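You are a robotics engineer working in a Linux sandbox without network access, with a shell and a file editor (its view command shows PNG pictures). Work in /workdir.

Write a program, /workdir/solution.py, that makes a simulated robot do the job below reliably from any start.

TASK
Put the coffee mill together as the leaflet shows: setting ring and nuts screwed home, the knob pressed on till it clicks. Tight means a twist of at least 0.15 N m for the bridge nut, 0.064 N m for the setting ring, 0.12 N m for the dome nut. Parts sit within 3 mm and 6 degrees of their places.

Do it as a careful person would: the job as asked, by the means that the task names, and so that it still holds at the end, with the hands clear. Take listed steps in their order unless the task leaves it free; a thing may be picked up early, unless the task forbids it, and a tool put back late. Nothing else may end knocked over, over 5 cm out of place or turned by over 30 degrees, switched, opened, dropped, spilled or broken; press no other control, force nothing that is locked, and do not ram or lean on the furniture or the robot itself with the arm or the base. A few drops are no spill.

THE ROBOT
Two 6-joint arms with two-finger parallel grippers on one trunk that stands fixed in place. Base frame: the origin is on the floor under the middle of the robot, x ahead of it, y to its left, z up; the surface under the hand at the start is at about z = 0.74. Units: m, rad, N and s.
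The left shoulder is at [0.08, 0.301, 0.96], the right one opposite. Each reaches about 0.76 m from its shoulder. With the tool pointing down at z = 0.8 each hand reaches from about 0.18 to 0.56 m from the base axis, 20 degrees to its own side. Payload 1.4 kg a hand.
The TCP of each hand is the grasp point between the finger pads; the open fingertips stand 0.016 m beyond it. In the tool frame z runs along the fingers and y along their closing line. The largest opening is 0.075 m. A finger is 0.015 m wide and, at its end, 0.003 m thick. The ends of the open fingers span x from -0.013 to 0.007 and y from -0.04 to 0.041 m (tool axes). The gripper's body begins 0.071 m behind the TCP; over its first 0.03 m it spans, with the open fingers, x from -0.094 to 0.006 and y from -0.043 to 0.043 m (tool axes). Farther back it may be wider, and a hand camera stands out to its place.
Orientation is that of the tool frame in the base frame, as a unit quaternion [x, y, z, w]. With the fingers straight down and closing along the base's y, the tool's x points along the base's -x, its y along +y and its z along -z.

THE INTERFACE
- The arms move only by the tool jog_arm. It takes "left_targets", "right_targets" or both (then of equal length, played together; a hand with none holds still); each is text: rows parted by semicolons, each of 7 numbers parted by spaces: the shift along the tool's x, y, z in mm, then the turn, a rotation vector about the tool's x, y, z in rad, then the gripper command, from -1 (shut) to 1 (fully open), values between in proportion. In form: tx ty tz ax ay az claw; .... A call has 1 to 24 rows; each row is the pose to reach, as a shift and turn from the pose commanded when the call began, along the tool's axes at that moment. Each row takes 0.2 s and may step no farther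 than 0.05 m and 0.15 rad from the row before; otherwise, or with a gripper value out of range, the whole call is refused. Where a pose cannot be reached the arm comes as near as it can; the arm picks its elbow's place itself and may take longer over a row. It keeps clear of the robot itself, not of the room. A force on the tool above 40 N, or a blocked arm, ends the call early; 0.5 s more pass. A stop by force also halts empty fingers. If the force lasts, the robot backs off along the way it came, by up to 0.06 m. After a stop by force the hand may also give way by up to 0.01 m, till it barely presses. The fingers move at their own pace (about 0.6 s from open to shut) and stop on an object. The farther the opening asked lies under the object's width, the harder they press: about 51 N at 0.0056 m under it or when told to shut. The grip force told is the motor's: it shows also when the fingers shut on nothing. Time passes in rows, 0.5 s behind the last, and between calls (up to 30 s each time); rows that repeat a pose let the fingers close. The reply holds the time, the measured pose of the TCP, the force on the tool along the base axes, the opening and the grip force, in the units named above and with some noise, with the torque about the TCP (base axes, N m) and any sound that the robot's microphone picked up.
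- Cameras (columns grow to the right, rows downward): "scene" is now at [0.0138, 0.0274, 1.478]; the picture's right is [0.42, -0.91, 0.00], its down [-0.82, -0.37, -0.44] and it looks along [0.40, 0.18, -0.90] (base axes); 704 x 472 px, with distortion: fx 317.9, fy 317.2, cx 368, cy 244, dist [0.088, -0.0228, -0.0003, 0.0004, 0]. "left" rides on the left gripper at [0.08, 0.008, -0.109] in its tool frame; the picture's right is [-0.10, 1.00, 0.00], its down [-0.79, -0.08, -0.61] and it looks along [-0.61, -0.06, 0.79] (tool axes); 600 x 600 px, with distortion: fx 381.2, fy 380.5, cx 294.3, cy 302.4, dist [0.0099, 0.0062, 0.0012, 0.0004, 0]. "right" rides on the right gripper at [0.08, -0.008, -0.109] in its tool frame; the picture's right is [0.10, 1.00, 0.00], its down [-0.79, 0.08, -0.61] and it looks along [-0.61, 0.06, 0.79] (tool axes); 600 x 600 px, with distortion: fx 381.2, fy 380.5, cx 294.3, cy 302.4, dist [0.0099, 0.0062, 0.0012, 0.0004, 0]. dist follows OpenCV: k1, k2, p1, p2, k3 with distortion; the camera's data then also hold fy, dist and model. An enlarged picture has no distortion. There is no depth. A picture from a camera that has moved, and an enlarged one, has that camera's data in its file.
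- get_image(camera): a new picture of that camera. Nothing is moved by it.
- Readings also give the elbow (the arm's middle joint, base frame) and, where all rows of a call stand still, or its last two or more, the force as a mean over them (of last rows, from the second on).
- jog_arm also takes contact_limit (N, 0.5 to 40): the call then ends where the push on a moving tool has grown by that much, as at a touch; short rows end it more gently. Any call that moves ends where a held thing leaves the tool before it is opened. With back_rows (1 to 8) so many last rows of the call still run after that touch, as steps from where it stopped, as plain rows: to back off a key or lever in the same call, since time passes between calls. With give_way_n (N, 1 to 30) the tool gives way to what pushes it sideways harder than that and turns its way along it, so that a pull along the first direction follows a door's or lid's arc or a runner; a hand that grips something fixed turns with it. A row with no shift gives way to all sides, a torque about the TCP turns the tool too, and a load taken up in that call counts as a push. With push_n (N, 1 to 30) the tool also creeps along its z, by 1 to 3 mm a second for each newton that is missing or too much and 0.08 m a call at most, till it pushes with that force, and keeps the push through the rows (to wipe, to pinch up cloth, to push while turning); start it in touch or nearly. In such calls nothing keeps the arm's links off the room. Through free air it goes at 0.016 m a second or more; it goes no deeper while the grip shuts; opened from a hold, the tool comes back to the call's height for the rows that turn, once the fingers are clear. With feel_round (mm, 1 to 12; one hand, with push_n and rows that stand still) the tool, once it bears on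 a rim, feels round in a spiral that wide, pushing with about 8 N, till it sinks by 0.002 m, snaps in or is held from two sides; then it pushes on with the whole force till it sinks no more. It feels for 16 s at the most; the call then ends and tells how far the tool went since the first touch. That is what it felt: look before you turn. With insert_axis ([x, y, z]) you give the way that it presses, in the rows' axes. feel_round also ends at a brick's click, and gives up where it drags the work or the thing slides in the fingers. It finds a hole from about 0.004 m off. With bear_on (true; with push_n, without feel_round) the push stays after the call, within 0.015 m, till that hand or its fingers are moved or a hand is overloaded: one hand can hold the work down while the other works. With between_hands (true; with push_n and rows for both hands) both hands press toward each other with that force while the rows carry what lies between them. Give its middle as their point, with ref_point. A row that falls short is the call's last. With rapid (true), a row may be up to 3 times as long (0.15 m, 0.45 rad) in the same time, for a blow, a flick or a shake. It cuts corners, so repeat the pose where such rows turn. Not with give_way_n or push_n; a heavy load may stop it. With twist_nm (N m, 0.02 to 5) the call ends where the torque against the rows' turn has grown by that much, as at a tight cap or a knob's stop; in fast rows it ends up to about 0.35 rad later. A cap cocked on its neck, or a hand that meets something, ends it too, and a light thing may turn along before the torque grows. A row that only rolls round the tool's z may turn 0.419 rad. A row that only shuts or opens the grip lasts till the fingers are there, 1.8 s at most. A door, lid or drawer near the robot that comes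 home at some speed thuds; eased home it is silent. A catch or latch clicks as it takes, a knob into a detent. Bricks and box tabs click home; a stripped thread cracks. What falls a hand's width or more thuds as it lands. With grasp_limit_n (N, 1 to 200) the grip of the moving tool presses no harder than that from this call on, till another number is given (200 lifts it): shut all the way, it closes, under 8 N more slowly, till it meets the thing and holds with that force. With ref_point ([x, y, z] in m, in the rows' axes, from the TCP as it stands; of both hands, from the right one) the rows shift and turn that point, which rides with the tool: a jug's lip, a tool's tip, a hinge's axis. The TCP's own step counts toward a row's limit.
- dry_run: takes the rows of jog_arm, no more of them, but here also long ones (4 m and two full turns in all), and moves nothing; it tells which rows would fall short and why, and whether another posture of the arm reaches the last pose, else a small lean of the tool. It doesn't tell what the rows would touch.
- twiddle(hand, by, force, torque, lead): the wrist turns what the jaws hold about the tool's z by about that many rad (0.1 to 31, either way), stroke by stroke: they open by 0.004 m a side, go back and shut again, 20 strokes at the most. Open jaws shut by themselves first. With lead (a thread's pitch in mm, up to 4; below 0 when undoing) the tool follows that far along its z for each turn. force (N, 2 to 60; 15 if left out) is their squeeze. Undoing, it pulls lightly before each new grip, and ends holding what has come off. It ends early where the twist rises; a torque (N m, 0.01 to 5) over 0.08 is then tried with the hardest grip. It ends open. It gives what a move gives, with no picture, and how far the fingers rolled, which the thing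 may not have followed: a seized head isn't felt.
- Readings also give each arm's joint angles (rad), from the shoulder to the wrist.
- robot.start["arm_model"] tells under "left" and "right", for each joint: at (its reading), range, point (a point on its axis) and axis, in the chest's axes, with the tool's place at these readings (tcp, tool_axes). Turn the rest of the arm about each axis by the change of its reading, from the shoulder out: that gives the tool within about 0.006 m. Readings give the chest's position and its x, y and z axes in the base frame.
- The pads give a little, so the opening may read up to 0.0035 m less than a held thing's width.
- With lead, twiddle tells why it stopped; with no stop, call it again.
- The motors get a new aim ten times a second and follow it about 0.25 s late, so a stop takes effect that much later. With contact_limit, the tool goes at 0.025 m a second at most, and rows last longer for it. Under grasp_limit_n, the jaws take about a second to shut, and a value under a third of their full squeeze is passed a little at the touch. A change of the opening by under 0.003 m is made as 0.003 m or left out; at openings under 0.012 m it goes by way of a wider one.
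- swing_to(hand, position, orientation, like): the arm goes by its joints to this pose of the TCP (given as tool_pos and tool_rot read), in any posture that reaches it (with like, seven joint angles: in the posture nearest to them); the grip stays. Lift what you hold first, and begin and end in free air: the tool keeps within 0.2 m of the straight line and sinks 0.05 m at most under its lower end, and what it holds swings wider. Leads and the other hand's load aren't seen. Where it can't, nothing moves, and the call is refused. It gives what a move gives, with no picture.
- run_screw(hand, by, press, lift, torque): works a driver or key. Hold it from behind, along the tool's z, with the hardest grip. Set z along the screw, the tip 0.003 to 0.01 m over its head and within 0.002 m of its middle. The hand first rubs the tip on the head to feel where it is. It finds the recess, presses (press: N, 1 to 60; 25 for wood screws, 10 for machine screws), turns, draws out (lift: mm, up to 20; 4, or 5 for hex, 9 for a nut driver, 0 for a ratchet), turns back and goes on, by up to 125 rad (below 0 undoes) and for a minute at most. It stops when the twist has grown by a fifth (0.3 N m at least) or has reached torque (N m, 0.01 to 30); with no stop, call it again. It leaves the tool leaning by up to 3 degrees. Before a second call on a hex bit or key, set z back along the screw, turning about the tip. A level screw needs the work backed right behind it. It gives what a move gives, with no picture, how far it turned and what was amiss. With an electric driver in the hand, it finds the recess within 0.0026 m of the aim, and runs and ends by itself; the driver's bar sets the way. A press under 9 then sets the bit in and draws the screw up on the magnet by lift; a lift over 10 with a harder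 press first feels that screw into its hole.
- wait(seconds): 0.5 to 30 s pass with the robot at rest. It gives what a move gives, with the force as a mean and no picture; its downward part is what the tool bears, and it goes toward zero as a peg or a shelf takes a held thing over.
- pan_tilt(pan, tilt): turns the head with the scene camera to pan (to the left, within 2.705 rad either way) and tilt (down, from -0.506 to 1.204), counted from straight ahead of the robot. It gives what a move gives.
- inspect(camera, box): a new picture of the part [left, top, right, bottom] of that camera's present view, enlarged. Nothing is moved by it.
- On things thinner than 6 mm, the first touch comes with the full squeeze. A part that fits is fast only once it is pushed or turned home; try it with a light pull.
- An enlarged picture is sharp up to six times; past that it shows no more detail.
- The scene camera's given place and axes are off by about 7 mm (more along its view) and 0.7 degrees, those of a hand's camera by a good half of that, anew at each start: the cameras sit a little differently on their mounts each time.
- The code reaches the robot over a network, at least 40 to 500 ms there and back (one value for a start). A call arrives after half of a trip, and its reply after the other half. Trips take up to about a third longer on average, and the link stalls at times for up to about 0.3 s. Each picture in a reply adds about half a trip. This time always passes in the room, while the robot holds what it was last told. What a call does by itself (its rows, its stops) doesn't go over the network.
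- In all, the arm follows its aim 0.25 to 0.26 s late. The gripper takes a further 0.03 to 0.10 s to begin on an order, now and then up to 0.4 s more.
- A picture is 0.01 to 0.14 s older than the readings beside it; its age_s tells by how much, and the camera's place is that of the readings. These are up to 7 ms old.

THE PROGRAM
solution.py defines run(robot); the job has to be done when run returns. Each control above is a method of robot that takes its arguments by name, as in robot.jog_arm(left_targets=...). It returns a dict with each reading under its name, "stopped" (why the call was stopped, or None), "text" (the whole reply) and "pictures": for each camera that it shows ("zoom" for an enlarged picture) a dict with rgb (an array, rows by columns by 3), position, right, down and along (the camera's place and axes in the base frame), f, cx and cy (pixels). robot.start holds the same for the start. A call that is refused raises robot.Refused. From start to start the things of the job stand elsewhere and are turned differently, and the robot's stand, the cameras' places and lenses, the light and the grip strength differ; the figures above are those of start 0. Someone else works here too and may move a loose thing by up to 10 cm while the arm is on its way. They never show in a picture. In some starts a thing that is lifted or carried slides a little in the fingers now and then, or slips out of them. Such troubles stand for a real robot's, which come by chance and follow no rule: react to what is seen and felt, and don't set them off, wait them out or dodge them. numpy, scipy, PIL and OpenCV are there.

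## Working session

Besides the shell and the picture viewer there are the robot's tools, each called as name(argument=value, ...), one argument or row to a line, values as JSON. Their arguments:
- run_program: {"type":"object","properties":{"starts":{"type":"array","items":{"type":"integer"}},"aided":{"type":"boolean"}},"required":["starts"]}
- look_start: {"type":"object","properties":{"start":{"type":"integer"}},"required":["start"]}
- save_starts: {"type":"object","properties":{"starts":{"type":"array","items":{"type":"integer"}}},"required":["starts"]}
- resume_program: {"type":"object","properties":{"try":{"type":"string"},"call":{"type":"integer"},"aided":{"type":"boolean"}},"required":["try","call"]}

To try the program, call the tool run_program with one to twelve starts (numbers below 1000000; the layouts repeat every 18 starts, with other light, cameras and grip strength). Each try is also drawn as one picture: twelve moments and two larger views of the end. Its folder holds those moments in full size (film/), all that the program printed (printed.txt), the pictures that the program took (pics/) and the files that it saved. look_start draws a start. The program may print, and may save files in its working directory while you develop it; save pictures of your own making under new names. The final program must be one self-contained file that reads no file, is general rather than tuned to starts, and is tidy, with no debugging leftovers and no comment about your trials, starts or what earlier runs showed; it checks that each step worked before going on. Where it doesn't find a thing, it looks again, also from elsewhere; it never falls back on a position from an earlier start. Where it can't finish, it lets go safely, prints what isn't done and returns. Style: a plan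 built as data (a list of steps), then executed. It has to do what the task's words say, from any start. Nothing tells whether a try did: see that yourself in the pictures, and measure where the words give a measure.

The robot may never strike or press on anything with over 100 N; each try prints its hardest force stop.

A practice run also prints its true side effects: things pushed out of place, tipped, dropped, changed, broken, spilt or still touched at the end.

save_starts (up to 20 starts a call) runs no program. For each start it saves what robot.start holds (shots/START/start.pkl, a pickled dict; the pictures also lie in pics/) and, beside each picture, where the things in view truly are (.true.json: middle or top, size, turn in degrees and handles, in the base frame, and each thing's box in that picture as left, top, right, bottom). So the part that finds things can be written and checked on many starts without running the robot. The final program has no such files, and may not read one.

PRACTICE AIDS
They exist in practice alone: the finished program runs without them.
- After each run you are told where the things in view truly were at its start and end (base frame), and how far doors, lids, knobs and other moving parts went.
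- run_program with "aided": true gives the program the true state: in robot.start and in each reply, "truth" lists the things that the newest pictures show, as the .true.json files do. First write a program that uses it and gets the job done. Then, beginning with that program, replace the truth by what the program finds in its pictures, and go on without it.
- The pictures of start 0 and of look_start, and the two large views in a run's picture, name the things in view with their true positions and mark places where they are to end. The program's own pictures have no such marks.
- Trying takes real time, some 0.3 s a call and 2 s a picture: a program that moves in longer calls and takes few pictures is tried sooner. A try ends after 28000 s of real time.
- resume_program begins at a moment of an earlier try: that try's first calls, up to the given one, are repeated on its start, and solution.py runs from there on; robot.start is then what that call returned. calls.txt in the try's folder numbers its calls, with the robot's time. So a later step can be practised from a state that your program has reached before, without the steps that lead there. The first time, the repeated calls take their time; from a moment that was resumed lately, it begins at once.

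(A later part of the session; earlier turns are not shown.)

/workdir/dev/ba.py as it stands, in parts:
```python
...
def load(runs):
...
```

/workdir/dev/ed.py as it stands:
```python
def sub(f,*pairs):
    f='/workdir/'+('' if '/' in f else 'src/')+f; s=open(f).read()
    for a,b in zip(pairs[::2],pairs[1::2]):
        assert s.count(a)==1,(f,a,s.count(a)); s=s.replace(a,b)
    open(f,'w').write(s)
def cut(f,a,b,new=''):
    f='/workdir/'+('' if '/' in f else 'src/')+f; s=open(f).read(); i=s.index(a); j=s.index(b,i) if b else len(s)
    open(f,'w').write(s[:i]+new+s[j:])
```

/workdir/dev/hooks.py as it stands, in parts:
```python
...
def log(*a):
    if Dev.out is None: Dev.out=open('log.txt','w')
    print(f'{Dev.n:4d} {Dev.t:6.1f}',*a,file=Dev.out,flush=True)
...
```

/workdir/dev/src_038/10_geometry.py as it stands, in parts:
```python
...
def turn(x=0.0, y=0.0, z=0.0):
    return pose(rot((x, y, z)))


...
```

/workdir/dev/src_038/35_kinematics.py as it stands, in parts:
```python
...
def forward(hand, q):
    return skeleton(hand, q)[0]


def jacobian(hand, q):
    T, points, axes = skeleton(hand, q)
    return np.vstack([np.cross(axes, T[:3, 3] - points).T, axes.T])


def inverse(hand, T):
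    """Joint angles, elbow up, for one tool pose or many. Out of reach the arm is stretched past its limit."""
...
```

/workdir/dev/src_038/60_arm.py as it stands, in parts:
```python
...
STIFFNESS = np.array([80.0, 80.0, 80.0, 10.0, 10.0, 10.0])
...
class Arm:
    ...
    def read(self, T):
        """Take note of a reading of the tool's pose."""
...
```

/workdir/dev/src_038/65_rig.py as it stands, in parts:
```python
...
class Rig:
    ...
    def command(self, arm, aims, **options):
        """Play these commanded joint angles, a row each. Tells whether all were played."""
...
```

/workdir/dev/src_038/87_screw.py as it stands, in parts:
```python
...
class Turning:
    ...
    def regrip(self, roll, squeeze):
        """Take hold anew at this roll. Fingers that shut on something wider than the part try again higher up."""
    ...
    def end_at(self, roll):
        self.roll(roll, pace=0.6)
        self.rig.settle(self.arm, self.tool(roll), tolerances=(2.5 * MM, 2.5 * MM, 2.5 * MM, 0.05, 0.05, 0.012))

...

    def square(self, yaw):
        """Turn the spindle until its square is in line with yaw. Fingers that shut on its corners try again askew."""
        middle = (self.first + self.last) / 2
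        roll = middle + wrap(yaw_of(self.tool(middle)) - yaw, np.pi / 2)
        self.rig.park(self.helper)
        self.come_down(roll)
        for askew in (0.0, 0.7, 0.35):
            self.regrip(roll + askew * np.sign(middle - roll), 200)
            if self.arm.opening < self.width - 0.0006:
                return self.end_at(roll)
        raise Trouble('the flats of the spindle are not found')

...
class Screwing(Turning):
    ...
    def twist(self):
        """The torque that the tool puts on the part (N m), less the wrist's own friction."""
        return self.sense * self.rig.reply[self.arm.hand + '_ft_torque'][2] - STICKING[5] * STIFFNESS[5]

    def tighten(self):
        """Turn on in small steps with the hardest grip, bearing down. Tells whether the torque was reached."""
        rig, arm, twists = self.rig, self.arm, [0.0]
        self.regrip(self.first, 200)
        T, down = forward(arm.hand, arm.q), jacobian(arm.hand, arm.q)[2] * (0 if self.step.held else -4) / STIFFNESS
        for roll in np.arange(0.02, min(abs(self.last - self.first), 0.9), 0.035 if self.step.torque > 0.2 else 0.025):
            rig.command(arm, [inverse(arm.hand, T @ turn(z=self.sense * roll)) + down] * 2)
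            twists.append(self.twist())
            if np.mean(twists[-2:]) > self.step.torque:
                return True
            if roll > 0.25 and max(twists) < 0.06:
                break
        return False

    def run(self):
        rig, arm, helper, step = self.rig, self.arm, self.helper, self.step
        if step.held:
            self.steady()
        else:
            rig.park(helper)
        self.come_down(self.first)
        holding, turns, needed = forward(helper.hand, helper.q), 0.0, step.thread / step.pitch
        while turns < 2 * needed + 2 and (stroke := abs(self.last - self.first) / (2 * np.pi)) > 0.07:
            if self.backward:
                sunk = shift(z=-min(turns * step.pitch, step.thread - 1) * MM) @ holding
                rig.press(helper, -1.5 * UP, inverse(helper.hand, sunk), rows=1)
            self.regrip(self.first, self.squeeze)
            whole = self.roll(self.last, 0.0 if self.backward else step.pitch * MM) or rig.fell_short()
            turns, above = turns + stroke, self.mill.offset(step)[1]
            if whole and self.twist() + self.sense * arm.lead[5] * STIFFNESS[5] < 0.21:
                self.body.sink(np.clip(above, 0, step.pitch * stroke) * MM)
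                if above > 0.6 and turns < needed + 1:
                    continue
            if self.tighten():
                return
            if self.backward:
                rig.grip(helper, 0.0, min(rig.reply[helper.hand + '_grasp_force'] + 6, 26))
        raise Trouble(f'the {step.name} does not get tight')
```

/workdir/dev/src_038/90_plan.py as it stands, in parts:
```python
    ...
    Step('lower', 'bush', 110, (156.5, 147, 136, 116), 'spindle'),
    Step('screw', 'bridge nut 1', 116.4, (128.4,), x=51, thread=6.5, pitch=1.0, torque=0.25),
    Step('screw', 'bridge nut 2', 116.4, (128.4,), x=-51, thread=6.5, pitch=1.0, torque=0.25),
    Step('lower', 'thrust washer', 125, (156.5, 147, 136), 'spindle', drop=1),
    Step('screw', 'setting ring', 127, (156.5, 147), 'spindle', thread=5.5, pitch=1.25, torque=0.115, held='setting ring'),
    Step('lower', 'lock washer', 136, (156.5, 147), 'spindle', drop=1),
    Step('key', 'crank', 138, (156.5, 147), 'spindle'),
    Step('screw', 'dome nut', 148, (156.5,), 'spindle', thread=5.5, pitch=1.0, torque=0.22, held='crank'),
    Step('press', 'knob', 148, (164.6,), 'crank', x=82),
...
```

```bash
cd /workdir && ls; ls dev; cat dev/ring5.py; cat dev/ring4.py; cat src/65_rig.py
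```

```text
cks
data
dev
log.txt
pics
runs
shots
solution.py
src
start0
F.npy
absent.py
ba.py
base0.py
build.py
calls.py
cfg.py
col.py
common.py
crops.py
det.py
detv.py
dims.py
draw18.py
ed.py
exp1.py
exp10.py
exp11.py
exp12.py
exp13.py
exp2.py
exp20.py
exp3.py
exp4.py
exp5.py
exp6.py
exp7.py
exp7a.py
exp8.py
exp9.py
false.py
fingerfit.py
fr.py
hooks.py
lay.py
lay2.py
leadcmp.py
leads.py
lg.sh
lint.py
main.py
mk.sh
mock.py
mont.py
mos.py
ov.py
overlay0.py
par.json
raw.py
replay.py
ring.py
ring2.py
ring3.py
ring4.py
ring5.py
shapes_par.py
short.py
sl.sh
slide.py
src_036
src_037
src_038
surv.py
tq.py
tw.py
two.py
upend.py
why.py
import re,glob,sys,pickle,numpy as np
w=lambda a:((a+180)%360-180)
for r in sys.argv[1:]:
    run=glob.glob('runs/*start'+r)[-1]
    L=open(run+'/log.txt').read().splitlines(); b={int(l.split()[3]):int(l.split()[0]) for l in L if ' STEP ' in l}
    calls={c['n']:c for c in pickle.load(open(run+'/calls.pkl','rb')) if 'reply' in c}; b[19]=9999
    for k,name,base in((10,'bridge nut','mill case'),(12,'setting ring','burr spindle')):
        n0=[int(l.split()[0]) for l in L if ' OVER ' in l and int(l.split()[0])>b[k]][0]; rel={}; tool=np.array(calls[n0]['reply']['left_tool_pos'])
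        for n,c in calls.items():
            T=c['reply'].get('truth') or []; a=[x for x in T if x['name']==name and np.hypot(*(tool-x['centre'])[:2])<.04]; o=[x for x in T if x['name']==base]
            if n>=n0-2 and a and o: rel[n]=w(o[0]['yaw']-a[0]['yaw'])
        r0=rel[min(rel)]; print(r,name,*[f"{j}:"+'/'.join(f'{np.mean(x):.1f}' for x in np.array_split([w(v-r0) for n,v in rel.items() if b[j]<n<=b[j+1]],2) if len(x)) for j in range(k+1,19) if j+1 in b and j in b])
import re,glob,sys,pickle,numpy as np,collections
from PIL import Image,ImageDraw
w=lambda a:int((a+180)%360-180)
im=Image.new('RGB',(1200,420),'white'); d=ImageDraw.Draw(im); rs=np.random.RandomState(1); first=collections.defaultdict(list)
for j in range(3):
    for y in np.arange(-.1,.51,.1): d.line([j*400,350-y*650,j*400+390,350-y*650],fill=(200,200,200)); d.text((j*400,350-y*650),f'{y:.1f}',fill=0)
    for x in range(-50,21,10): d.line([j*400+270+x*5,0,j*400+270+x*5,420],fill=(200,200,200)); d.text((j*400+270+x*5,405),str(x),fill=0)
for run in sorted(glob.glob('runs/03[678]_*')):
    L=open(run+'/log.txt').read().splitlines(); b={int(l.split()[3]):int(l.split()[0]) for l in L if ' STEP ' in l}
    calls={c['n']:c for c in pickle.load(open(run+'/calls.pkl','rb')) if 'reply' in c}
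    tw={int(l.split()[0]):float(l.split()[3]) for l in L if ' TWIST ' in l}
    for j,k,name,base in((0,9,'bridge nut','mill case'),(1,12,'setting ring','burr spindle'),(2,15,'dome nut','burr spindle')):
        if k+1 not in b: continue
        ov=[int(l.split()[0]) for l in L if ' OVER ' in l and b[k+1]>int(l.split()[0])>b[k]]; rel={}
        tool=np.array(calls[ov[0]]['reply']['left_tool_pos']); ps=[int(l.split()[0]) for l in L if ' PASSED ' in l and b[k+1]>int(l.split()[0])>b[k]][-1]
        for n,c in calls.items():
            T=c['reply'].get('truth') or []; a=[x for x in T if x['name']==name and np.hypot(*(tool-x['centre'])[:2])<.04]; o=[x for x in T if x['name']==base]
            if n>=ps and a and o: rel[n]=w(o[0]['yaw']-a[0]['yaw'])
        r0=rel[min(rel)]; first[name].append(w(rel[max(rel)]-r0))
        pts=[(j*400+270+5*w(rel[n]-r0-(0,0,110)[j]),350-650*tw[n]) for n in tw if ov[-1]<n<=b[k+1] and n in rel]; col=tuple(rs.randint(0,220,3))
        pts=[p for p in pts if p[0]>j*400]; d.line(pts,fill=col); d.ellipse([pts[-1][0]-3,pts[-1][1]-3,pts[-1][0]+3,pts[-1][1]+3],fill=col)
im.save('/tmp/m.png'); print(dict(first))
# ---------------------------------------------------------------- driving the robot

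class Trouble(Exception):
    """A step has not gone as it should."""


class Rig:
    """The robot's controls, with the joints' friction made up for."""

    def __init__(self, robot, world):
        self.robot, self.world = robot, world
        self.reply = robot.start
        self.heard = ''

    def call(self, control, **arguments):
        try:
            reply = getattr(self.robot, control)(**arguments)
        except self.robot.Refused as refusal:
            raise Trouble(f'{control} was refused: {refusal}') from refusal
        self.reply = reply
        self.heard += str(reply.get('heard', ''))
        self.take_readings()
        return reply

    def clicked(self):
        return 'snap' in self.heard or 'click' in self.heard

    def fell_short(self):
        return any('out of reach' in key for key in self.reply)

    def take_readings(self):
        for hand, arm in self.world.arms.items():
            told = forward(hand, joint_angles(hand, self.reply[hand + '_joint angles']))
            arm.read(pose(told[:3, :3], self.reply[hand + '_tool_pos']))
            arm.opening = self.reply[hand + '_width']

    def anchor(self, arm):
        """Rows count from the robot's own aim, which it does not tell. Set that aim to where the arm stands."""
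        aim = forward(arm.hand, arm.q + arm.sag(arm.q))
        with contextlib.suppress(Trouble):
            self.call('swing_to', hand=arm.hand, position=aim[:3, 3].tolist(), like=self.reply[arm.hand + '_joint angles'],
                      orientation=Rotation.from_matrix(aim[:3, :3]).as_quat().tolist())
            arm.aim = aim
            self.take_readings()

    def command(self, arm, aims, **options):
        """Play these commanded joint angles, a row each. Tells whether all were played."""
        rows = [arm.aim]
        for q in aims:
            aim = forward(arm.hand, q + arm.sag(q))
            step = gap(rows[-1], aim)
            count = int(max(norm(step[:3]) / 0.048, norm(step[3:]) / 0.146) / (3 if options.get('rapid') else 1)) + 1
            rows += [nudged(aim, step * ((k + 1) / count - 1)) for k in range(count)]
        for k in range(1, len(rows), 24):
            chunk = rows[k:k + 24]
            steps = [inv(arm.aim) @ T for T in chunk]
            text = ';'.join(' '.join(f'{v:.5f}' for v in (*step[:3, 3] / MM, *rotvec(step[:3, :3]), arm.asked / WIDEST * 2 - 1))
                            for step in steps)
            reply = self.call('jog_arm', **{arm.hand + '_targets': text}, **options)
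            whole = not reply['stopped'] and not self.fell_short()
            arm.aim = chunk[-1] if whole else forward(arm.hand, arm.q + arm.sag(arm.q))
            self.take_readings()
            if 'blocked' in (reply['stopped'] or ''):
                raise Trouble(f'the {arm.hand} arm is blocked')
            if not whole:
                return False
        return True

    def follow(self, arm, path, pace=1.0, **options):
        """Move the joints through a path of readings, easing in and out."""
        path = np.vstack([arm.q, path])
        lengths = np.maximum(np.linalg.norm(np.diff(path, axis=0) * LEVERS, axis=1) / 0.035,
                             np.abs(np.diff(path, axis=0)).max(1) / 0.125) / pace
        along = np.r_[0, np.cumsum(lengths + 1e-9)]
        count = int(np.ceil(along[-1] + 1.5 * min(along[-1], 1.5)))
        speeds = np.minimum(np.minimum(np.arange(count), np.arange(count)[::-1]) + 1, 3)
        marks = np.cumsum(speeds) / speeds.sum() * along[-1]
        rows = np.array([np.interp(marks, along, joint) for joint in path.T]).T
        aims, lead, last = [], np.clip(arm.lead, -STICKING / 2, STICKING / 2), arm.q
        for q in rows:
            moves = np.abs(q - last) > 0.0018
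            lead = np.where(moves, np.sign(q - last) * STICKING, lead)
            last = np.where(moves, q, last)
            aims.append(last + lead)
        return self.command(arm, aims, **options)

    def nudge(self, arm, change):
        """Turn the joints by a little, first taking up their friction."""
        way = np.sign(change) * (np.abs(change) > 0.001)
        lead = np.where(way, way * np.clip(way * arm.lead, 0.7 * STICKING, STICKING + 0.025) + 0.8 * change,
                        np.clip(arm.lead, -STICKING / 2, STICKING / 2))
        return self.command(arm, [arm.q + lead])

    def settle(self, arm, goal, point=pose(), tolerances=(0.55 * MM, 0.55 * MM, 1.3 * MM, 0.017, 0.017, 0.025)):
        """Bring a frame that rides with the tool to the goal. The wrist does the finest part of it."""
        weights = 1 / np.array(tolerances)
        for _ in range(7):
            T = arm.T
            miss = gap(T @ point, goal) * weights
            if np.abs(miss).max() < 1:
                return True
            J = jacobian(arm.hand, arm.q)
            J[:3] -= skew((T @ point - T)[:3, 3]) @ J[3:]
            J = J * weights[:, None]
            for reluctance in ((60, 1e4, 1e4, 30, 30, 30), (20, 20, 20, 10, 10, 10)):
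                change = np.linalg.solve(J.T @ J + spread(reluctance), J.T @ miss)
                if np.abs(miss - J @ change).max() < 0.75:
                    break
            self.nudge(arm, change)
        return False

    def glide(self, arm, *goals, pace=0.6, **options):
        """Move the tool in straight lines."""
        path, T = [], arm.T
        for goal in goals:
            step = gap(T, goal)
            count = int(max(norm(step[:3]) / 0.012, norm(step[3:]) / 0.1)) + 1
            path += [arm.nearest(nudged(T, step * (k + 1) / count)) for k in range(count)]
            T = goal
        return self.follow(arm, path, pace, **options)

    def press(self, arm, force, rest=None, rows=3):
        """Lean on what the tool touches with this force (N), from where it stands or from the readings rest."""
        rest = arm.q if rest is None else rest
        torques = jacobian(arm.hand, rest)[:3].T @ force
        aim, last = rest + torques / STIFFNESS + STICKING * np.tanh(torques / STIFFNESS / STICKING), arm.q + arm.lead
        return self.command(arm, np.linspace(last, aim, rows + 1)[1:])

    def relax(self, arm):
        """Stop leaning on anything."""
        self.command(arm, np.linspace(arm.q + arm.lead, arm.q, 3)[1:])

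    def grip(self, arm, opening, squeeze=200, relaxed=False):
        """Set the fingers' opening, or shut them with that force."""
        if relaxed:
            self.relax(arm)
        arm.asked = min(opening, WIDEST)
        self.command(arm, [arm.q + arm.lead], grasp_limit_n=squeeze)

    def travel(self, arm, q, opening=None):
        """Go to these readings by a free way: straight if that is clear, else over the top."""
        world, hand = self.world, arm.hand
        self.anchor(arm)
        obstacles = world.obstacles(arm)
        error = inv(forward(hand, arm.q)) @ arm.T, inv(forward(hand, q)) @ arm.frame(q).T
        wide = max(arm.opening, opening or 0)

        def room(q, share):
            T = forward(hand, q) @ nudged(error[0], gap(*error) * share)
            gaps = *world.clearance(hand, T, wide, obstacles), off_body(hand, q, wide) + 0.01
            return min(*gaps, world.load_clearance(arm.load.shape, T @ arm.load.local, obstacles) if arm.load else 1)

        def shortfall(path):
            steps = [np.linspace(a, b, int(np.abs((b - a) * LEVERS).sum() / 0.015) + 2)[1:] for a, b in zip(path, path[1:])]
            steps = np.vstack(steps)
            ends = np.minimum(*(np.abs((steps - end) * LEVERS).sum(1) * 0.2 + least
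                                for end, least in zip((path[0], path[-1]), at_ends)))
            worst = 0.0
            for k in np.argsort(np.abs(np.arange(len(steps)) - len(steps) / 2)):
                worst = max(worst, min(0.025, ends[k]) - room(steps[k], k / len(steps)))
                if worst >= best[0]:
                    break
            return worst

        at_ends = room(arm.q, 0) - 0.002, room(q, 1) - 0.002
        best = (0.02, None)
        for path in self.ways(hand, arm.q, q):
            best = min(best, (shortfall(path), path), key=first)
            if best[0] <= 0:
                break
        if best[0] > 0.012:
            arm.shunned += [arm.frame(q).T] * 2
            raise Trouble(f'no free way for the {hand} arm')
        arm.asked = arm.asked if opening is None else min(opening, WIDEST)
        if not self.follow(arm, best[1][1:], 0.8 if arm.load else 1.1) or np.abs(arm.lead).max() > 0.07:
            self.relax(arm)
            raise Trouble(f'the {hand} arm was stopped on its way')

    @staticmethod
    def ways(hand, start, end):
        """Paths between two sets of joint angles, from the most direct to the most cautious."""
        def raised(q, height, inward):
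            T = forward(hand, q)
            out = unit((T[:3, 3] - foot(hand)) * (1, 1, 0))
            T[:3, 3] += UP * max(height - T[2, 3], 0) - out * inward
            lifted = inverse(hand, T)
            return np.clip(lifted, LIMITS[:, 0] + 0.06, LIMITS[:, 1] - 0.06)

        yield [start, end]
        for inward in (0.0, 0.07, -0.06, 0.15):
            for height in (0.84, 0.89, 0.94, 0.99, 1.04):
                up, over = raised(start, height, inward), raised(end, height, inward)
                yield [start, up, over, end]
                yield [start, raised(start, height, 0), up, np.r_[over[0], up[1:]], over, raised(end, height, 0), end]

    def park(self, arm):
        """Fold an arm away to its own side, out of the head's view. What it holds stays over the table."""
        q = np.array([-SIDES[arm.hand] * 1.6, 0.35, 1.4, 1.3, 0.0, 0.0])
        if arm.load:
            x, y, _ = self.world[arm.hand + ' board'].T[:3, 3] - foot(arm.hand)
            q = np.array([np.arctan2(y, x), 0.55, 1.25, 1.25, 0.0, arm.q[5]])
        if np.abs(q - arm.q).max() > 0.1:
            self.travel(arm, q)
```

```bash
cd /workdir && cat dev/ring3.py; grep -h ' TWIST ' runs/038*start181/log.txt | head -3; python3 dev/ring3.py '038*start18[1345]' | cut -c1-420 | head -60
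```

```text
import re,glob,sys,pickle,numpy as np,collections
w=lambda a:int((a+180)%360-180)
S=collections.defaultdict(list); F=collections.defaultdict(list)
for run in sorted(glob.glob('runs/%s_*'%(sys.argv[1] if len(sys.argv)>1 else '03[678]'))):
    L=open(run+'/log.txt').read().splitlines(); b={int(l.split()[3]):int(l.split()[0]) for l in L if ' STEP ' in l}
    calls={c['n']:c for c in pickle.load(open(run+'/calls.pkl','rb')) if 'reply' in c}
    tw={int(l.split()[0]):(float(l.split()[3]),abs(float(re.search(r'lead \[(.*?)\]',l)[1].split()[5]))/100-.068,float(l.split()[-2])*1e4) for l in L if ' TWIST ' in l}
    for k,name,base in((9,'bridge nut','mill case'),(10,'bridge nut','mill case'),(12,'setting ring','burr spindle'),(15,'dome nut','burr spindle')):
        if k+1 not in b: continue
        n0=[int(l.split()[0]) for l in L if ' OVER ' in l and int(l.split()[0])>b[k]][0]; rel={}
        tool=np.array(calls[n0]['reply']['left_tool_pos']); at=None
        for n,c in calls.items():
            T=c['reply'].get('truth') or []; a=[x for x in T if x['name']==name and np.hypot(*(tool-x['centre'])[:2])<.04]; o=[x for x in T if x['name']==base]
            if n>=n0-2 and a and o: rel[n]=w(o[0]['yaw']-a[0]['yaw'])
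        r0=rel[min(rel)]; F[name].append(f"{run[-3:]}:{w(rel[max(n for n in rel if n<=b[k+1])]-r0)}/{w(rel[max(rel)]-r0)}")
        last=[n for n in tw if b[k]<n<=b[k+1] and n in rel]
        z=lambda n:[x for x in calls[n]['reply']['truth'] if x['name']==name and np.hypot(*(tool-x['centre'])[:2])<.04][0]['centre'][2]
        S[name]+=[(w(rel[n]-r0),*tw[n]) for n in last if z(n)<=z(last[-1])]
for k,v in F.items(): print(k,*v)
pickle.dump(dict(S),open('/tmp/S.pkl','wb'))
a=np.array(S['setting ring']); a=a[a[:,3]<54]
for lo,hi in((-170,-40),(-40,-25),(-25,-18),(-18,-13),(-13,-10),(-10,-8),(-8,-6),(-6,-4),(-4,-2),(-2,0),(0,3)):
    x=a[(a[:,0]>=lo)&(a[:,0]<hi)]
    if len(x): print(lo,hi,len(x),np.percentile(x[:,1],[10,50,90,100]).round(2),np.percentile(x[:,2],[10,50,90]).round(2))
 385  522.6 TWIST 0.0 Mz 0.07 F [ 3.5 -2.7  0.2] lead [  5. -13.   5.  -2.  -5.   7.] open 0.0186 11.2
 391  536.4 TWIST 0.0 Mz 0.07 F [ 1.2 -2.  -0.1] lead [  3. -13.  10.  -7.  -0.  13.] open 0.018 13.2
 398  551.0 TWIST -0.01 Mz 0.06 F [ 3.2 -2.1 -0.3] lead [  2. -11.   8.  -5.  -1.   7.] open 0.0191 11.1Traceback (most recent call last):
  File "/workdir/dev/ring3.py", line 21, in <module>
    a=np.array(S['setting ring']); a=a[a[:,3]<54]
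                                       ~^^^^^
IndexError: too many indices for array: array is 1-dimensional, but 2 were indexed
```

```bash
cd /workdir && cat > dev/ring6.py <<'E'
import re,glob,sys,pickle,numpy as np
w=lambda a:int((a+180)%360-180)
for run in sorted(glob.glob('runs/%s*'%sys.argv[1])):
    L=open(run+'/log.txt').read().splitlines(); b={int(l.split()[3]):int(l.split()[0]) for l in L if ' STEP ' in l}
    if 13 not in b: continue
    calls={c['n']:c for c in pickle.load(open(run+'/calls.pkl','rb')) if 'reply' in c}
    tw={int(l.split()[0]):(float(l.split()[3]),float(l.split()[-2])*1e4) for l in L if ' TWIST ' in l and b[12]<int(l.split()[0])<=b[13]}
    n0=[int(l.split()[0]) for l in L if ' OVER ' in l and int(l.split()[0])>b[12]][0]; rel={}
    for n,c in calls.items():
        T=c['reply'].get('truth') or []; a=[x for x in T if x['name']=='setting ring']; o=[x for x in T if x['name']=='burr spindle']
        if n>=n0-2 and a and o: rel[n]=w(o[0]['yaw']-a[0]['yaw'])
    r0=rel[min(rel)]; groups=[]
    for n in tw:
        if groups and n==groups[-1][-1]+1: groups[-1].append(n)
        else: groups.append([n])
    groups=[g for g in groups if len(g)>1]
    print(run[-3:],len(groups),'tightens')
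    for g in groups[-int(sys.argv[2]):]:
        print('   ',g[0],' '.join(f'{int(round(tw[n][0]*100))}/{tw[n][1]:.0f}'+(f'@{w(rel[n]-r0)}' if n in rel and (i%4==0 or n==g[-1]) else '') for i,n in enumerate(g)))
E
python3 dev/ring6.py 038 2
```

```text
181 1 tightens
    851 1/49@0 -1/49 6/49 4/49 6/49@0 15/49 17/49@-1
183 1 tightens
    930 6/48@1 16/48 18/48@0
184 1 tightens
    1082 -4/48@-18 6/48 4/48 9/48 7/48@-13 7/48 6/48 9/48 6/48@-7 9/48 11/48 8/48 10/48@-2 13/48@0
185 1 tightens
    954 10/50@-3 7/50 11/50 20/50@0
187 1 tightens
    875 8/60@1 11/60 20/60@1
188 2 tightens
    830 -6/47@1 0/47 -1/47 5/47 1/47@5 2/47 -3/47 1/47 -5/47@10 -2/47 0/47@13
    890 1/47@1 11/47 14/47@1
189 8 tightens
    1417 -5/69@-6 2/69 4/69 6/69 14/70@-2 2/70 9/70 7/70 8/70@0 6/70 4/70 6/70 6/70@0 0/70 1/69 -1/69 0/69@0 -1/68 -10/68 -3/68 0/68@0 -3/66 -7/66 -7/65 -8/64@0 -9/62 -10/62 -14/61 -17/60@0 -15/59 -14/59 -17/49 -14/49@-10 -5/48 -2/48 5/48@-9
    1470 -5/69@-6 6/69 9/69 7/69 4/69@-2 6/70 11/70 11/70 8/70@0 10/70 15/70@0
191 1 tightens
    1085 8/65@0 13/65 11/65@0
193 1 tightens
    1010 2/49@0 3/49 6/49 4/49 2/49@-1 3/49 -1/49 -2/49 -2/49@0 2/49 6/49 14/49 17/49@0
195 1 tightens
    854 10/57@1 21/57@2
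211 16 tightens
    1493 -7/65@0 -10/62 -11/62 -14/62 -17/60@0 -12/60 -14/60 -16/58 -17/55@0 -13/55 -16/50@-2
    1546 0/70@1 6/70 0/70 2/70 -1/70@1 -1/70 -1/70 -2/67 -2/67@1 2/67 -8/67 -2/67 -8/65@1 -10/65 -14/65 -11/62 -7/62@1 -11/60 -14/60 -15/58 -16/58@0 -15/55 -15/55 -16/50 -9/50@-2 -13/48 -8/48 1/48 4/48@-2 11/48 9/48 14/48@1
```

```bash
cd /workdir && cat > dev/ring7.py <<'E'
import re,glob,sys,pickle,numpy as np
w=lambda a:int((a+180)%360-180)
for run in sorted(glob.glob('runs/%s*'%sys.argv[1])):
    L=open(run+'/log.txt').read().splitlines(); b={int(l.split()[3]):int(l.split()[0]) for l in L if ' STEP ' in l}
    calls={c['n']:c for c in pickle.load(open(run+'/calls.pkl','rb')) if 'reply' in c}
    for k in (9,10):
        if k+1 not in b: continue
        tw={int(l.split()[0]):float(l.split()[3]) for l in L if ' TWIST ' in l and b[k]<int(l.split()[0])<=b[k+1]}
        n0=[int(l.split()[0]) for l in L if ' OVER ' in l and int(l.split()[0])>b[k]][0]; rel={}; cy={}
        tool=np.array(calls[n0]['reply']['left_tool_pos'])
        for n,c in calls.items():
            T=c['reply'].get('truth') or []; a=[x for x in T if x['name']=='bridge nut' and np.hypot(*(tool-x['centre'])[:2])<.04]; o=[x for x in T if x['name']=='mill case']
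            if o: cy[n]=o[0]['yaw']
            if n>=n0-2 and a and o: rel[n]=w(o[0]['yaw']-a[0]['yaw'])
        r0=rel[min(rel)]; groups=[]
        for n in tw:
            if groups and n==groups[-1][-1]+1: groups[-1].append(n)
            else: groups.append([n])
        groups=[g for g in groups if len(g)>1]; g=groups[-1]
        print(run[-3:],len(groups),len(g),' '.join(f'{int(round(tw[n]*100))}' for n in g[-8:]),'| nut',w(rel.get(g[0],999)-r0),w(rel.get(g[-1],999)-r0),'case',w(cy.get(g[-1],0)-cy.get(g[0],0)),w(cy.get(g[-1],0)-cy.get(n0,0)))
E
python3 dev/ring7.py '03[78]'
```

```text
154 2 7 11 18 19 21 21 23 33 | nut 2 13 case 0 1
154 1 5 7 16 20 26 28 | nut 6 11 case -1 0
155 2 16 2 1 -2 15 18 18 26 28 | nut 6 12 case 0 0
155 1 12 -6 -4 -2 8 15 24 25 26 | nut 7 12 case 0 0
158 3 7 0 14 19 17 16 23 31 | nut -3 6 case 0 0
158 1 6 -1 16 17 23 25 30 | nut 6 13 case 0 1
159 1 5 2 22 22 25 29 | nut 6 13 case 0 0
159 1 18 -7 -9 -9 -1 15 22 27 29 | nut 5 12 case 0 0
160 2 6 12 14 19 23 24 28 | nut 4 12 case 0 -1
160 1 4 2 20 29 27 | nut 5 10 case 0 0
161 2 12 5 11 18 16 21 22 23 30 | nut 5 15 case 0 0
161 1 7 6 17 23 21 19 29 33 | nut 5 14 case 0 0
162 1 14 -6 7 15 13 20 25 24 30 | nut 5 12 case 0 0
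162 1 4 4 20 23 28 | nut 6 10 case 0 0
163 1 19 7 17 21 14 13 23 26 29 | nut -17 15 case 0 0
163 1 9 4 -3 -2 -1 6 19 23 30 | nut 8 11 case 0 0
164 1 6 3 3 22 26 20 32 | nut 6 13 case 0 0
164 1 4 11 22 23 37 | nut 6 10 case 0 0
167 1 6 -1 14 20 15 25 27 | nut 6 11 case -1 0
167 1 8 -8 -9 -7 -1 12 20 25 37 | nut 7 12 case 0 -1
174 3 10 -6 6 13 13 18 21 26 28 | nut 6 14 case 0 1
174 1 9 5 0 -7 -4 3 18 22 33 | nut 8 10 case 0 0
175 1 18 2 4 6 17 23 26 21 34 | nut 5 14 case 0 0
175 2 16 -2 -1 1 11 21 23 24 30 | nut 3 11 case 0 0
181 2 4 2 12 29 32 | nut 13 14 case 0 0
181 1 9 2 -5 0 5 8 22 23 28 | nut 5 9 case 0 0
183 2 13 -7 1 6 19 17 20 24 26 | nut 3 11 case 0 0
183 2 9 -6 -6 10 12 17 25 23 27 | nut 3 11 case 0 1
184 1 4 10 23 24 33 | nut 8 12 case 0 0
184 2 13 -4 14 12 12 21 20 23 27 | nut 2 10 case 0 0
185 1 19 -9 -8 -1 7 11 22 26 34 | nut 3 12 case 0 -1
185 1 6 6 12 18 20 21 32 | nut 3 11 case 0 0
187 1 5 5 26 22 25 33 | nut 7 13 case 0 0
187 1 8 -6 -2 -10 -2 10 18 25 29 | nut 7 10 case 0 1
188 1 5 4 18 18 25 32 | nut 6 11 case 0 0
188 3 3 9 18 32 | nut 7 9 case 0 0
189 2 7 9 14 16 20 18 25 29 | nut 3 12 case 0 -1
189 1 8 -5 -5 -1 10 15 22 23 33 | nut 6 11 case 0 0
191 3 6 11 18 19 20 27 29 | nut 4 12 case 0 2
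191 2 12 0 6 19 23 22 23 26 29 | nut 5 13 case 0 0
193 1 11 7 17 16 20 23 21 24 30 | nut 3 13 case 0 0
193 1 6 3 11 20 20 24 27 | nut 3 11 case 0 0
195 2 16 -9 -1 13 18 20 21 25 30 | nut 2 11 case 0 0
195 2 9 8 9 15 17 30 19 25 25 | nut 2 12 case 0 0
211 1 9 -4 -6 4 6 18 21 22 34 | nut 6 12 case 0 0
211 1 5 8 16 22 24 29 | nut 5 11 case 0 -1
```

```bash
cd /workdir && python3 - <<'E'
exec(open('/workdir/dev/ed.py').read())
cut('87_screw.py', "    def tighten(self):", "    def run(self):", '''    def tighten(self):
        """Turn on in small steps with the hardest grip, bearing down. Tells whether the torque was reached.

        Fingers that stand askew on the spindle's square go on to its next flats, unless it wedges them open."""
        rig, arm, twists = self.rig, self.arm, [0.0, 0.0]
        self.regrip(self.first, 200)
        T, down = forward(arm.hand, arm.q), jacobian(arm.hand, arm.q)[2] * (0 if self.step.held else -4) / STIFFNESS
        roll, begun, narrowest = 0.02, 0.0, arm.opening
        while roll < min(abs(self.last - self.first), begun + 0.9):
            rig.command(arm, [inverse(arm.hand, T @ turn(z=self.sense * roll)) + down] * 2)
            twists.append(self.twist())
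            narrowest = min(narrowest, arm.opening)
            wedged = self.backward and arm.opening > narrowest + 0.0005 and twists[-1] > 0.08
            if wedged or np.mean(twists[-3:]) > self.step.torque:
                return True
            if self.backward and not self.on_flats():
                roll = begun = roll + 0.035
            elif roll > begun + (0.45 if self.backward else 0.25) and max(twists) < 0.06:
                break
            roll += 0.035
        return False

''')
sub('87_screw.py', '''            if self.arm.opening < self.width - 0.0006:
                return self.end_at(roll)''', '''            if self.on_flats():
                return self.end_at(roll)''',
'''    def square(self, yaw):''', '''    def on_flats(self):
        return self.arm.opening < self.width - 0.0006

    def square(self, yaw):''')
sub('90_plan.py', "x=51, thread=6.5, pitch=1.0, torque=0.25", "x=51, thread=6.5, pitch=1.0, torque=0.26",
 "x=-51, thread=6.5, pitch=1.0, torque=0.25", "x=-51, thread=6.5, pitch=1.0, torque=0.26",
 "torque=0.115", "torque=0.15", "torque=0.22", "torque=0.205")
E
sed -n '/def tighten/,$p' src/87_screw.py; grep -n "SQUARE *=" src/*; cat src/85_mill.py
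```

```text
    def tighten(self):
        """Turn on in small steps with the hardest grip, bearing down. Tells whether the torque was reached.

        Fingers that stand askew on the spindle's square go on to its next flats, unless it wedges them open."""
        rig, arm, twists = self.rig, self.arm, [0.0, 0.0]
        self.regrip(self.first, 200)
        T, down = forward(arm.hand, arm.q), jacobian(arm.hand, arm.q)[2] * (0 if self.step.held else -4) / STIFFNESS
        roll, begun, narrowest = 0.02, 0.0, arm.opening
        while roll < min(abs(self.last - self.first), begun + 0.9):
            rig.command(arm, [inverse(arm.hand, T @ turn(z=self.sense * roll)) + down] * 2)
            twists.append(self.twist())
            narrowest = min(narrowest, arm.opening)
            wedged = self.backward and arm.opening > narrowest + 0.0005 and twists[-1] > 0.08
            if wedged or np.mean(twists[-3:]) > self.step.torque:
                return True
            if self.backward and not self.on_flats():
                roll = begun = roll + 0.035
            elif roll > begun + (0.45 if self.backward else 0.25) and max(twists) < 0.06:
                break
            roll += 0.035
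        return False

    def run(self):
        rig, arm, helper, step = self.rig, self.arm, self.helper, self.step
        if step.held:
            self.steady()
        else:
            rig.park(helper)
        self.come_down(self.first)
        holding, turns, needed = forward(helper.hand, helper.q), 0.0, step.thread / step.pitch
        while turns < 2 * needed + 2 and (stroke := abs(self.last - self.first) / (2 * np.pi)) > 0.07:
            if self.backward:
                sunk = shift(z=-min(turns * step.pitch, step.thread - 1) * MM) @ holding
                rig.press(helper, -1.5 * UP, inverse(helper.hand, sunk), rows=1)
            self.regrip(self.first, self.squeeze)
            whole = self.roll(self.last, 0.0 if self.backward else step.pitch * MM) or rig.fell_short()
            turns, above = turns + stroke, self.mill.offset(step)[1]
            if whole and self.twist() + self.sense * arm.lead[5] * STIFFNESS[5] < 0.21:
                self.body.sink(np.clip(above, 0, step.pitch * stroke) * MM)
                if above > 0.6 and turns < needed + 1:
                    continue
            if self.tighten():
                return
            if self.backward:
                rig.grip(helper, 0.0, min(rig.reply[helper.hand + '_grasp_force'] + 6, 26))
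        raise Trouble(f'the {step.name} does not get tight')
src/85_mill.py:34:SILL, HUB, SQUARE = 10 * MM, 9.5 * MM, 6.0 * MM
# ---------------------------------------------------------------- the steps of the job

@dataclasses.dataclass
class Step:
    """One thing to do with one part. Heights are in mm over the case's foot, x in mm along the bridge.

    The part goes down along its guide, past the mouths (where it first meets something narrow) to its seat, and is
    let go drop above that. A threaded part stops at first by thread short of its seat, and takes torque (N m).
    What is held by the other hand meanwhile keeps the spindle from turning along.
    The drawer's heights count from the case's middle out through the opening."""
    action: str
    name: str
    seat: float = 0.0
    mouths: tuple = ()
    guide: str = 'case'
    x: float = 0.0
    drop: float = 0.0
    thread: float = 0.0
    pitch: float = 0.0
    torque: float = 0.0
    held: str = ''

    @property
    def end(self):
        """The height at which the part is let go."""
        return self.seat + self.thread + self.drop

    @property
    def bearer(self):
        """What the part moves with once it is on."""
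        return 'crank' if self.guide == 'crank' else 'case'


SILL, HUB, SQUARE = 10 * MM, 9.5 * MM, 6.0 * MM


class Mill:
    """Puts parts onto the mill."""

    def __init__(self, hands):
        self.hands, self.rig, self.eyes, self.world = hands, hands.rig, hands.eyes, hands.world
        self.case = self.world['case']

    def place(self, step, height):
        """The pose on a step's axis at this height."""
        case = self.case.T
        if step.name == 'drawer':
            return case @ shift(0, -height * MM, SILL)
        if step.guide == 'case':
            return case @ shift(step.x * MM, 0, height * MM)
        guide = self.world[step.guide].T
        guide = guide @ shift(step.x * MM)
        return guide @ shift(z=(case[2, 3] + height * MM - guide[2, 3]) / guide[2, 2])

    def offset(self, step):
        """How far a part is from its seat: sideways and upward (mm), and its tilt (degrees)."""
        T = inv(self.place(step, step.seat)) @ self.world[step.name].T
        return norm(T[:2, 3]) / MM, T[2, 3] / MM, np.degrees(angle(T[:3, 2], UP))

    def on_axis(self, step, play):
        """A part is on its step's axis, wherever it was thought to be. Along it, it may have moved by about play (m)."""
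        body = self.world[step.name]
        body.unsettle((0.5 * MM, 0.5 * MM, play), (0.02, 0.02, 0), np.zeros(3))
        frame = body.frame().seen_from(self.world[step.guide].frame() @ shift(step.x * MM))
        self.world.belief.observe(frame.J[[0, 1, 3, 4]], np.r_[-frame.T[:2, 3], rotvec(swing(frame.T[:3, 2], UP))[:2]],
                                  [0.35 * MM] * 2 + [min(0.015, 0.5 * MM / body.shape.high[2])] * 2)
        if step.guide == 'spindle':
            self.on_axis(Step('', 'spindle'), 0.1 * MM)

    def expect(self, seen, part=None):
        """Make sure that the mill is among the things just seen, and this part of it."""
        if not any(self.case in (body, body.parent) for body in seen):
            raise Lost(self.case, 'is not where it was')
        if part and part not in seen:
            raise Lost(part, 'is not seen on the mill')

    def find(self, step):
        """Look over the table. A part that cannot be seen yet may come to light later."""
        finder = self.hands.finder
        for arm in self.world.arms.values():
            self.eyes.find_fingers(arm)
        finder.survey()
        if not all(self.world[name].known for name in BOARDS):
            raise Trouble('the boards are not seen')
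        finder.seek(self.world[step.name])
        for body in finder.missing():
            with contextlib.suppress(Trouble):
                finder.seek(body)

    def stand(self, step):
        """See which way the case faces, and stand it where both hands can work on it."""
        if self.case.parent:
            self.hands.set_aside(self.case)
        self.hands.finder.face_case()
        for bother in (1.2, 3, 6):
            poses, costs = sites(self.world)
            if costs[0] < costs.min() + bother:
                return
            station = Station(poses[1:], cost=3 * costs[1:])
            self.hands.put_down(self.hands.fetch(self.world[step.name], station), station)

    def bring(self, step, spins, way=None):
        """Fetch a part and hold it before its place, turned in one of these ways against the case.

        Returns the arm, and the part's goal as a function of height."""
        body, hands = self.world[step.name], self.hands
        place = pose(self.case.T[:3, :3], self.place(step, step.end)[:3, 3])
        way = UP * (step.mouths[0] + 14 - step.end) * MM if way is None else way
        station = Station([place @ turn(z=spin) for spin in spins], way, fine=True)
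        arm = hands.fetch(body, station)
        chosen = hands.hold_at(arm, station)[1]
        spin = inv(self.case.T) @ chosen
        self.expect(hands.carry(arm, shift(*way) @ chosen))

        def goal(height):
            place = self.place(step, height)
            return stood(body.T, place, True) if body.shape.turned else pose((self.case.T @ spin)[:3, :3], place[:3, 3])
        return arm, goal

    def line_up(self, arm, goal, across):
        """Bring the held part to a goal that is worked out anew from each look. What counts is the miss across its way."""
        body = arm.load
        self.rig.glide(arm, goal() @ inv(body.local), pace=0.3)
        for _ in range(4):
            self.hands.watch(arm)
            if norm(across @ gap(body.T, goal())[:3]) < 0.6 * MM:
                break
            self.rig.settle(arm, goal(), body.local)

    def jostle(self, step):
        """What guides a part may have given way to it."""
        if step.guide == 'spindle':
            self.world['spindle'].unsettle((0.3 * MM, 0.3 * MM, 0.1 * MM), 0.005)
        if step.guide == 'crank':
            self.world['crank'].unsettle(0, (0, 0, 0.04), np.zeros(3))

    def gets_past(self, arm, mouth, out, room):
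        """Push the held part past a mouth, beyond which it has so much room (mm). Tells whether it went.

        One that goes only a little may be tipping over the rim, and has to follow a deeper push as well."""
        def push(depth):
            self.rig.glide(arm, shift(*-out * depth * MM) @ mouth @ inv(arm.load.local), pace=0.1)
            return out @ gap(arm.load.T, mouth)[:3] / MM

        gone = push(6)
        return gone > 2.1 and (gone > 4.2 or room < 8 or push(9) > gone + 1.2)

    def enter(self, arm, goal, step, mouth):
        """Pass a mouth. Where the part meets the rim instead, it is drawn back and tried a little to one side,
        mostly along the camera's line of sight."""
        body, out = arm.load, unit(gap(goal(0), goal(1))[:3])
        beside = unit(np.cross(out, arm.T[:3, :3] @ SIGHT))
        across = np.array([np.cross(beside, out), beside])
        for sideways in ((0, 0), (0, 0), (1, 0), (-1, 0), (0, 0.9), (0, -0.9), (2, 0), (-2, 0)):
            aside = shift(*sideways @ across * MM)
            self.line_up(arm, lambda: aside @ goal(mouth + 2.5), across)
            for twist in (0.0, 0.2, -0.2) if step.action == 'key' and mouth == step.mouths[-1] else (0.0,):
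                if self.gets_past(arm, aside @ goal(mouth) @ turn(z=twist), out, mouth - step.end):
                    return True
            body.unsettle(0.4 * MM, 0.03, arm.grip.place[:3, 3])
            self.jostle(step)
            self.eyes.glance(body)
        return False

    def feed(self, arm, goal, step):
        """Take a part past its mouths and a little beyond where it is let go.

        A round one that sticks after the first of them is left to find its seat by itself."""
        body = arm.load
        for mouth in step.mouths:
            if self.enter(arm, goal, step, mouth):
                continue
            if body.shape.turned and mouth != step.mouths[0]:
                return self.rig.relax(arm)
            self.rig.glide(arm, goal(step.mouths[0] + 14) @ inv(body.local), pace=0.2)
            arm.grip.misses += 1
            raise Trouble(f'the {body.name} does not go on')
        self.rig.glide(arm, goal(step.end - 2) @ inv(body.local), pace=0.15)

    def slide(self, step):
        """Slide the drawer in by its front, as far as the fingers can follow."""
        drawer, clear = self.world[step.name], shift(z=2.5 * MM)
        arm, goal = self.bring(step, [0.0], self.case.T[:3, :3] @ (0, -0.088, 0.025))
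        self.feed(arm, lambda height: clear @ goal(height), step)
        self.hands.watch(arm)
        self.hands.let_go(arm, self.case)
        drawer.level_at(SILL, 0.4 * MM)

    def shut(self, step):
        """Push the drawer home by its knob with the shut fingers."""
        rig, drawer, arm = self.rig, self.world[step.name], self.world.arms['left']
        grips = grips_for(drawer, 'before the drawer')
        station = Station([self.place(step, step.seat - 10)], -0.045 * self.case.T[:3, 1])
        if (at := Holds(self.world, arm, station, grips, self.world.obstacles(arm, drawer, arms=False)).best()) is None:
            raise Trouble('the knob of the drawer is out of reach')

        def touching(out, back=0.0):
            """The tool's pose at which it touches the drawer that stands out by so much."""
            return self.place(step, step.seat + out - 10) @ grips[at[1]].tool @ shift(z=-back)

        rig.park(self.world.other(arm))
        for farther in (4, 8, 14, None):
            rig.travel(arm, arm.nearest(touching(self.offset(step)[0] + 10, 0.045)), 0.0)
            drawer.unsettle((0.7 * MM, 2.5 * MM, 0), (0, 0, 0.02))
            self.expect(self.eyes.look(arm), drawer)
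            if self.offset(step)[0] < 1.6:
                return
            if farther:
                rig.glide(arm, touching(self.offset(step)[0] + 10), pace=0.4)
                rig.glide(arm, touching(-farther), pace=0.15)
                rig.glide(arm, touching(10), touching(10, 0.03), pace=0.4)
                drawer.put(shift(0, -step.seat * MM, SILL), spread(0.7 * MM, 2 * MM, 0.4 * MM, [0.005] * 3), self.case)
                self.case.unsettle((2 * MM, 2 * MM, 0), (0, 0, 0.02))
        raise Trouble('the drawer does not shut')

    def lower(self, step, spins=None):
        """Lower a part onto its seat, or onto the start of its thread."""
        body = self.world[step.name]
        if self.sits(step):
            return
        arm, goal = self.bring(step, spins or (ALL_ROUND if body.shape.turned else (0, np.pi)))
        with contextlib.suppress(Lost):
            self.feed(arm, goal, step)
            self.hands.watch(arm)
        self.release(arm, step)

    def release(self, arm, step):
        """Let go of a part, unless it has just slipped out, and see whether it has come to its seat."""
        body = self.world[step.name]
        fall = np.clip(self.offset(step)[1] - step.thread, 0, 6 if arm.load else None) * MM
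        self.jostle(step)
        arm.load = body
        self.hands.let_go(arm, self.world[step.bearer], fall)
        self.examine(arm, step)
        if step.action in ('lower', 'key'):
            body.level_at(step.seat * MM, 0.3 * MM)

    def look_again(self, arm, step, play):
        """Look at a part from another side, allowing for so much play (mm). Tells how well it is seen."""
        body = self.world[step.name]
        arm.shunned.append(arm.T)
        if view := self.hands.finder.view_of(arm, apply(body.T, body.shape.centre), 0.19):
            self.eyes.take_in(view, [body])
            self.on_axis(step, play * MM)
            body.unsettle(0.3 * play * MM, 0.015 * play)
            if fit := self.eyes.look(arm, body).get(body):
                return fit.quality
        return 0.0

    def examine(self, arm, step):
        """Make sure that a part sits where it should, looking from other sides while that is in doubt."""
        body = self.world[step.name]
        self.on_axis(step, 1.5 * MM)
        seen = body in self.eyes.look(arm, body)
        for play in (1, 3, 6):
            if not (seen and self.sits(step)):
                seen |= self.look_again(arm, step, play) > 0
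        if not seen:
            raise Lost(body, 'is not seen on its seat')
        if not self.sits(step):
            raise Trouble(f'the {body.name} does not sit right')

    def regain(self, step):
        """A part that was lost sight of over its seat may well have dropped onto it. Look for it there from two sides."""
        body, bearer, seen = self.world[step.name], self.world[step.bearer], False
        if body.known or body.kind == 'drawer' or body.name not in self.world.belief.values or self.offset(step)[0] > 25:
            return
        seat = stood(body.T, self.place(step, step.seat + step.thread / 2), True)
        body.put(inv(bearer.T) @ seat, spread(0.4 * MM, 0.4 * MM, 2 * MM, 0.015, 0.015, 0.03), bearer)
        with contextlib.suppress(Trouble):
            seen = all(self.look_again(self.world.arms['left'], step, play) > (0.6 if 'washer' in body.kind else 0.44)
                       for play in (2, 1))
        body.known = seen

    def sight_crank(self, arm):
        """See where the crank points, as it turns at the lightest touch. Tells whether that could be seen."""
        crank, eyes = self.world['crank'], self.eyes
        view = eyes.picture(arm.hand)
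        eyes.take_in(view, [crank, self.world['knob']])
        crank.unsettle(0, (0, 0, 0.08), np.zeros(3))
        for askew in 0.25 * np.array(sorted(range(-5, 6), key=abs)):
            crank.respin(askew)
            seen = eyes.measure(view, crank, eyes.blinds(view), 0.5).good
            if seen and self.world.belief.doubt(crank.frame())[5, 5] < 0.03 ** 2:
                return True
            crank.respin(-askew)
        return False

    def sits(self, step):
        """Whether a part is known to be on its seat or on its thread."""
        body = self.world[step.name]
        if not (body.known and isinstance(body.parent, Body)):
            return False
        aside, above, tilt = self.offset(step)
        play = np.clip((step.mouths[-1] - step.seat - step.thread) / 2, 2, 5) if step.thread else 2
        return aside < 2.6 and -4 < above < step.thread + play and tilt < 5 + step.thread

    def screw(self, step):
        """Set a part on its thread and screw it home."""
        body, arm = self.world[step.name], self.world.arms['left']
        self.lower(step)
        with Screwing(self, step) as screwing:
            screwing.run()
        self.case.unsettle((1.5 * MM, 1.5 * MM, 0), (0, 0, 0.02))
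        if step.held == 'crank':
            self.world['crank'].unsettle(0, 0.05, np.zeros(3))
            self.world['crank'].level_at(step.seat * MM - HUB, 0.5 * MM)
            self.sight_crank(arm)
        self.on_axis(step, 1.5 * MM)
        self.eyes.look(arm)
        self.eyes.look(arm, body)
        for each in self.world.arms.values() if step.held else ():
            self.rig.park(each)
        if self.offset(step)[1] > 3:
            raise Trouble(f'the {body.name} is tight before it is home')
        body.level_at(step.seat * MM, 0.3 * MM)

    def toward_helper(self):
        """A turn for the crank at which the right hand can hold it. Near a diagonal, a push on it cannot tip the case."""
        wanted = -1.25 - yaw_of(self.case.T)
        off = wrap(wanted - np.pi / 4, np.pi / 2)
        return wanted - off + np.clip(off, -0.26, 0.26)

    def key(self, step):
        """Turn the spindle's square to suit the crank, and lower the crank onto it."""
        spin, spindle, crank = self.toward_helper(), self.world['spindle'], self.world[step.name]
        if self.sits(step):
            return
        if crank.known and crank.parent:
            self.hands.set_aside(crank)
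        with Turning(self, Step('', 'setting ring', guide='spindle'), spindle, SQUARE, lambda: step.seat + 3) as turning:
            turning.square(yaw_of(self.case.T) + spin)
        self.lower(step, [spin])

    def press(self, step):
        """Press a part on, harder and harder, until it clicks."""
        rig, body = self.rig, self.world[step.name]
        arm, goal = self.bring(step, ALL_ROUND)
        if not self.sight_crank(arm):
            raise Trouble('the pin of the crank is not seen')
        rig.heard = ''
        rig.grip(arm, 0.0, 200)
        with contextlib.suppress(Lost):
            self.feed(arm, goal, step)
            for force in (8, 13, 18, 23, 28, 33):
                if not rig.clicked():
                    rig.press(arm, -force * UP)
            rig.relax(arm)
            self.hands.watch(arm)
        with contextlib.suppress(Trouble if rig.clicked() else ()):
            self.release(arm, step)
        if not rig.clicked():
            raise Trouble(f'the {body.name} has not clicked')

    def point(self, step):
        """Turn the crank by the dome nut until it lies along the bridge, as the leaflet shows it."""
        crank, nut = self.world['crank'], self.world['dome nut']
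        for _ in range(4):
            if abs(wrap(yaw_of(crank.local))) < 0.022:
                return
            with Turning(self, step, nut, 2 * nut.shape.high[0], lambda: step.seat) as turning:
                turning.swivel(yaw_of(self.case.T))
            self.sight_crank(turning.arm)
        raise Trouble('the crank does not stay along the bridge')
```

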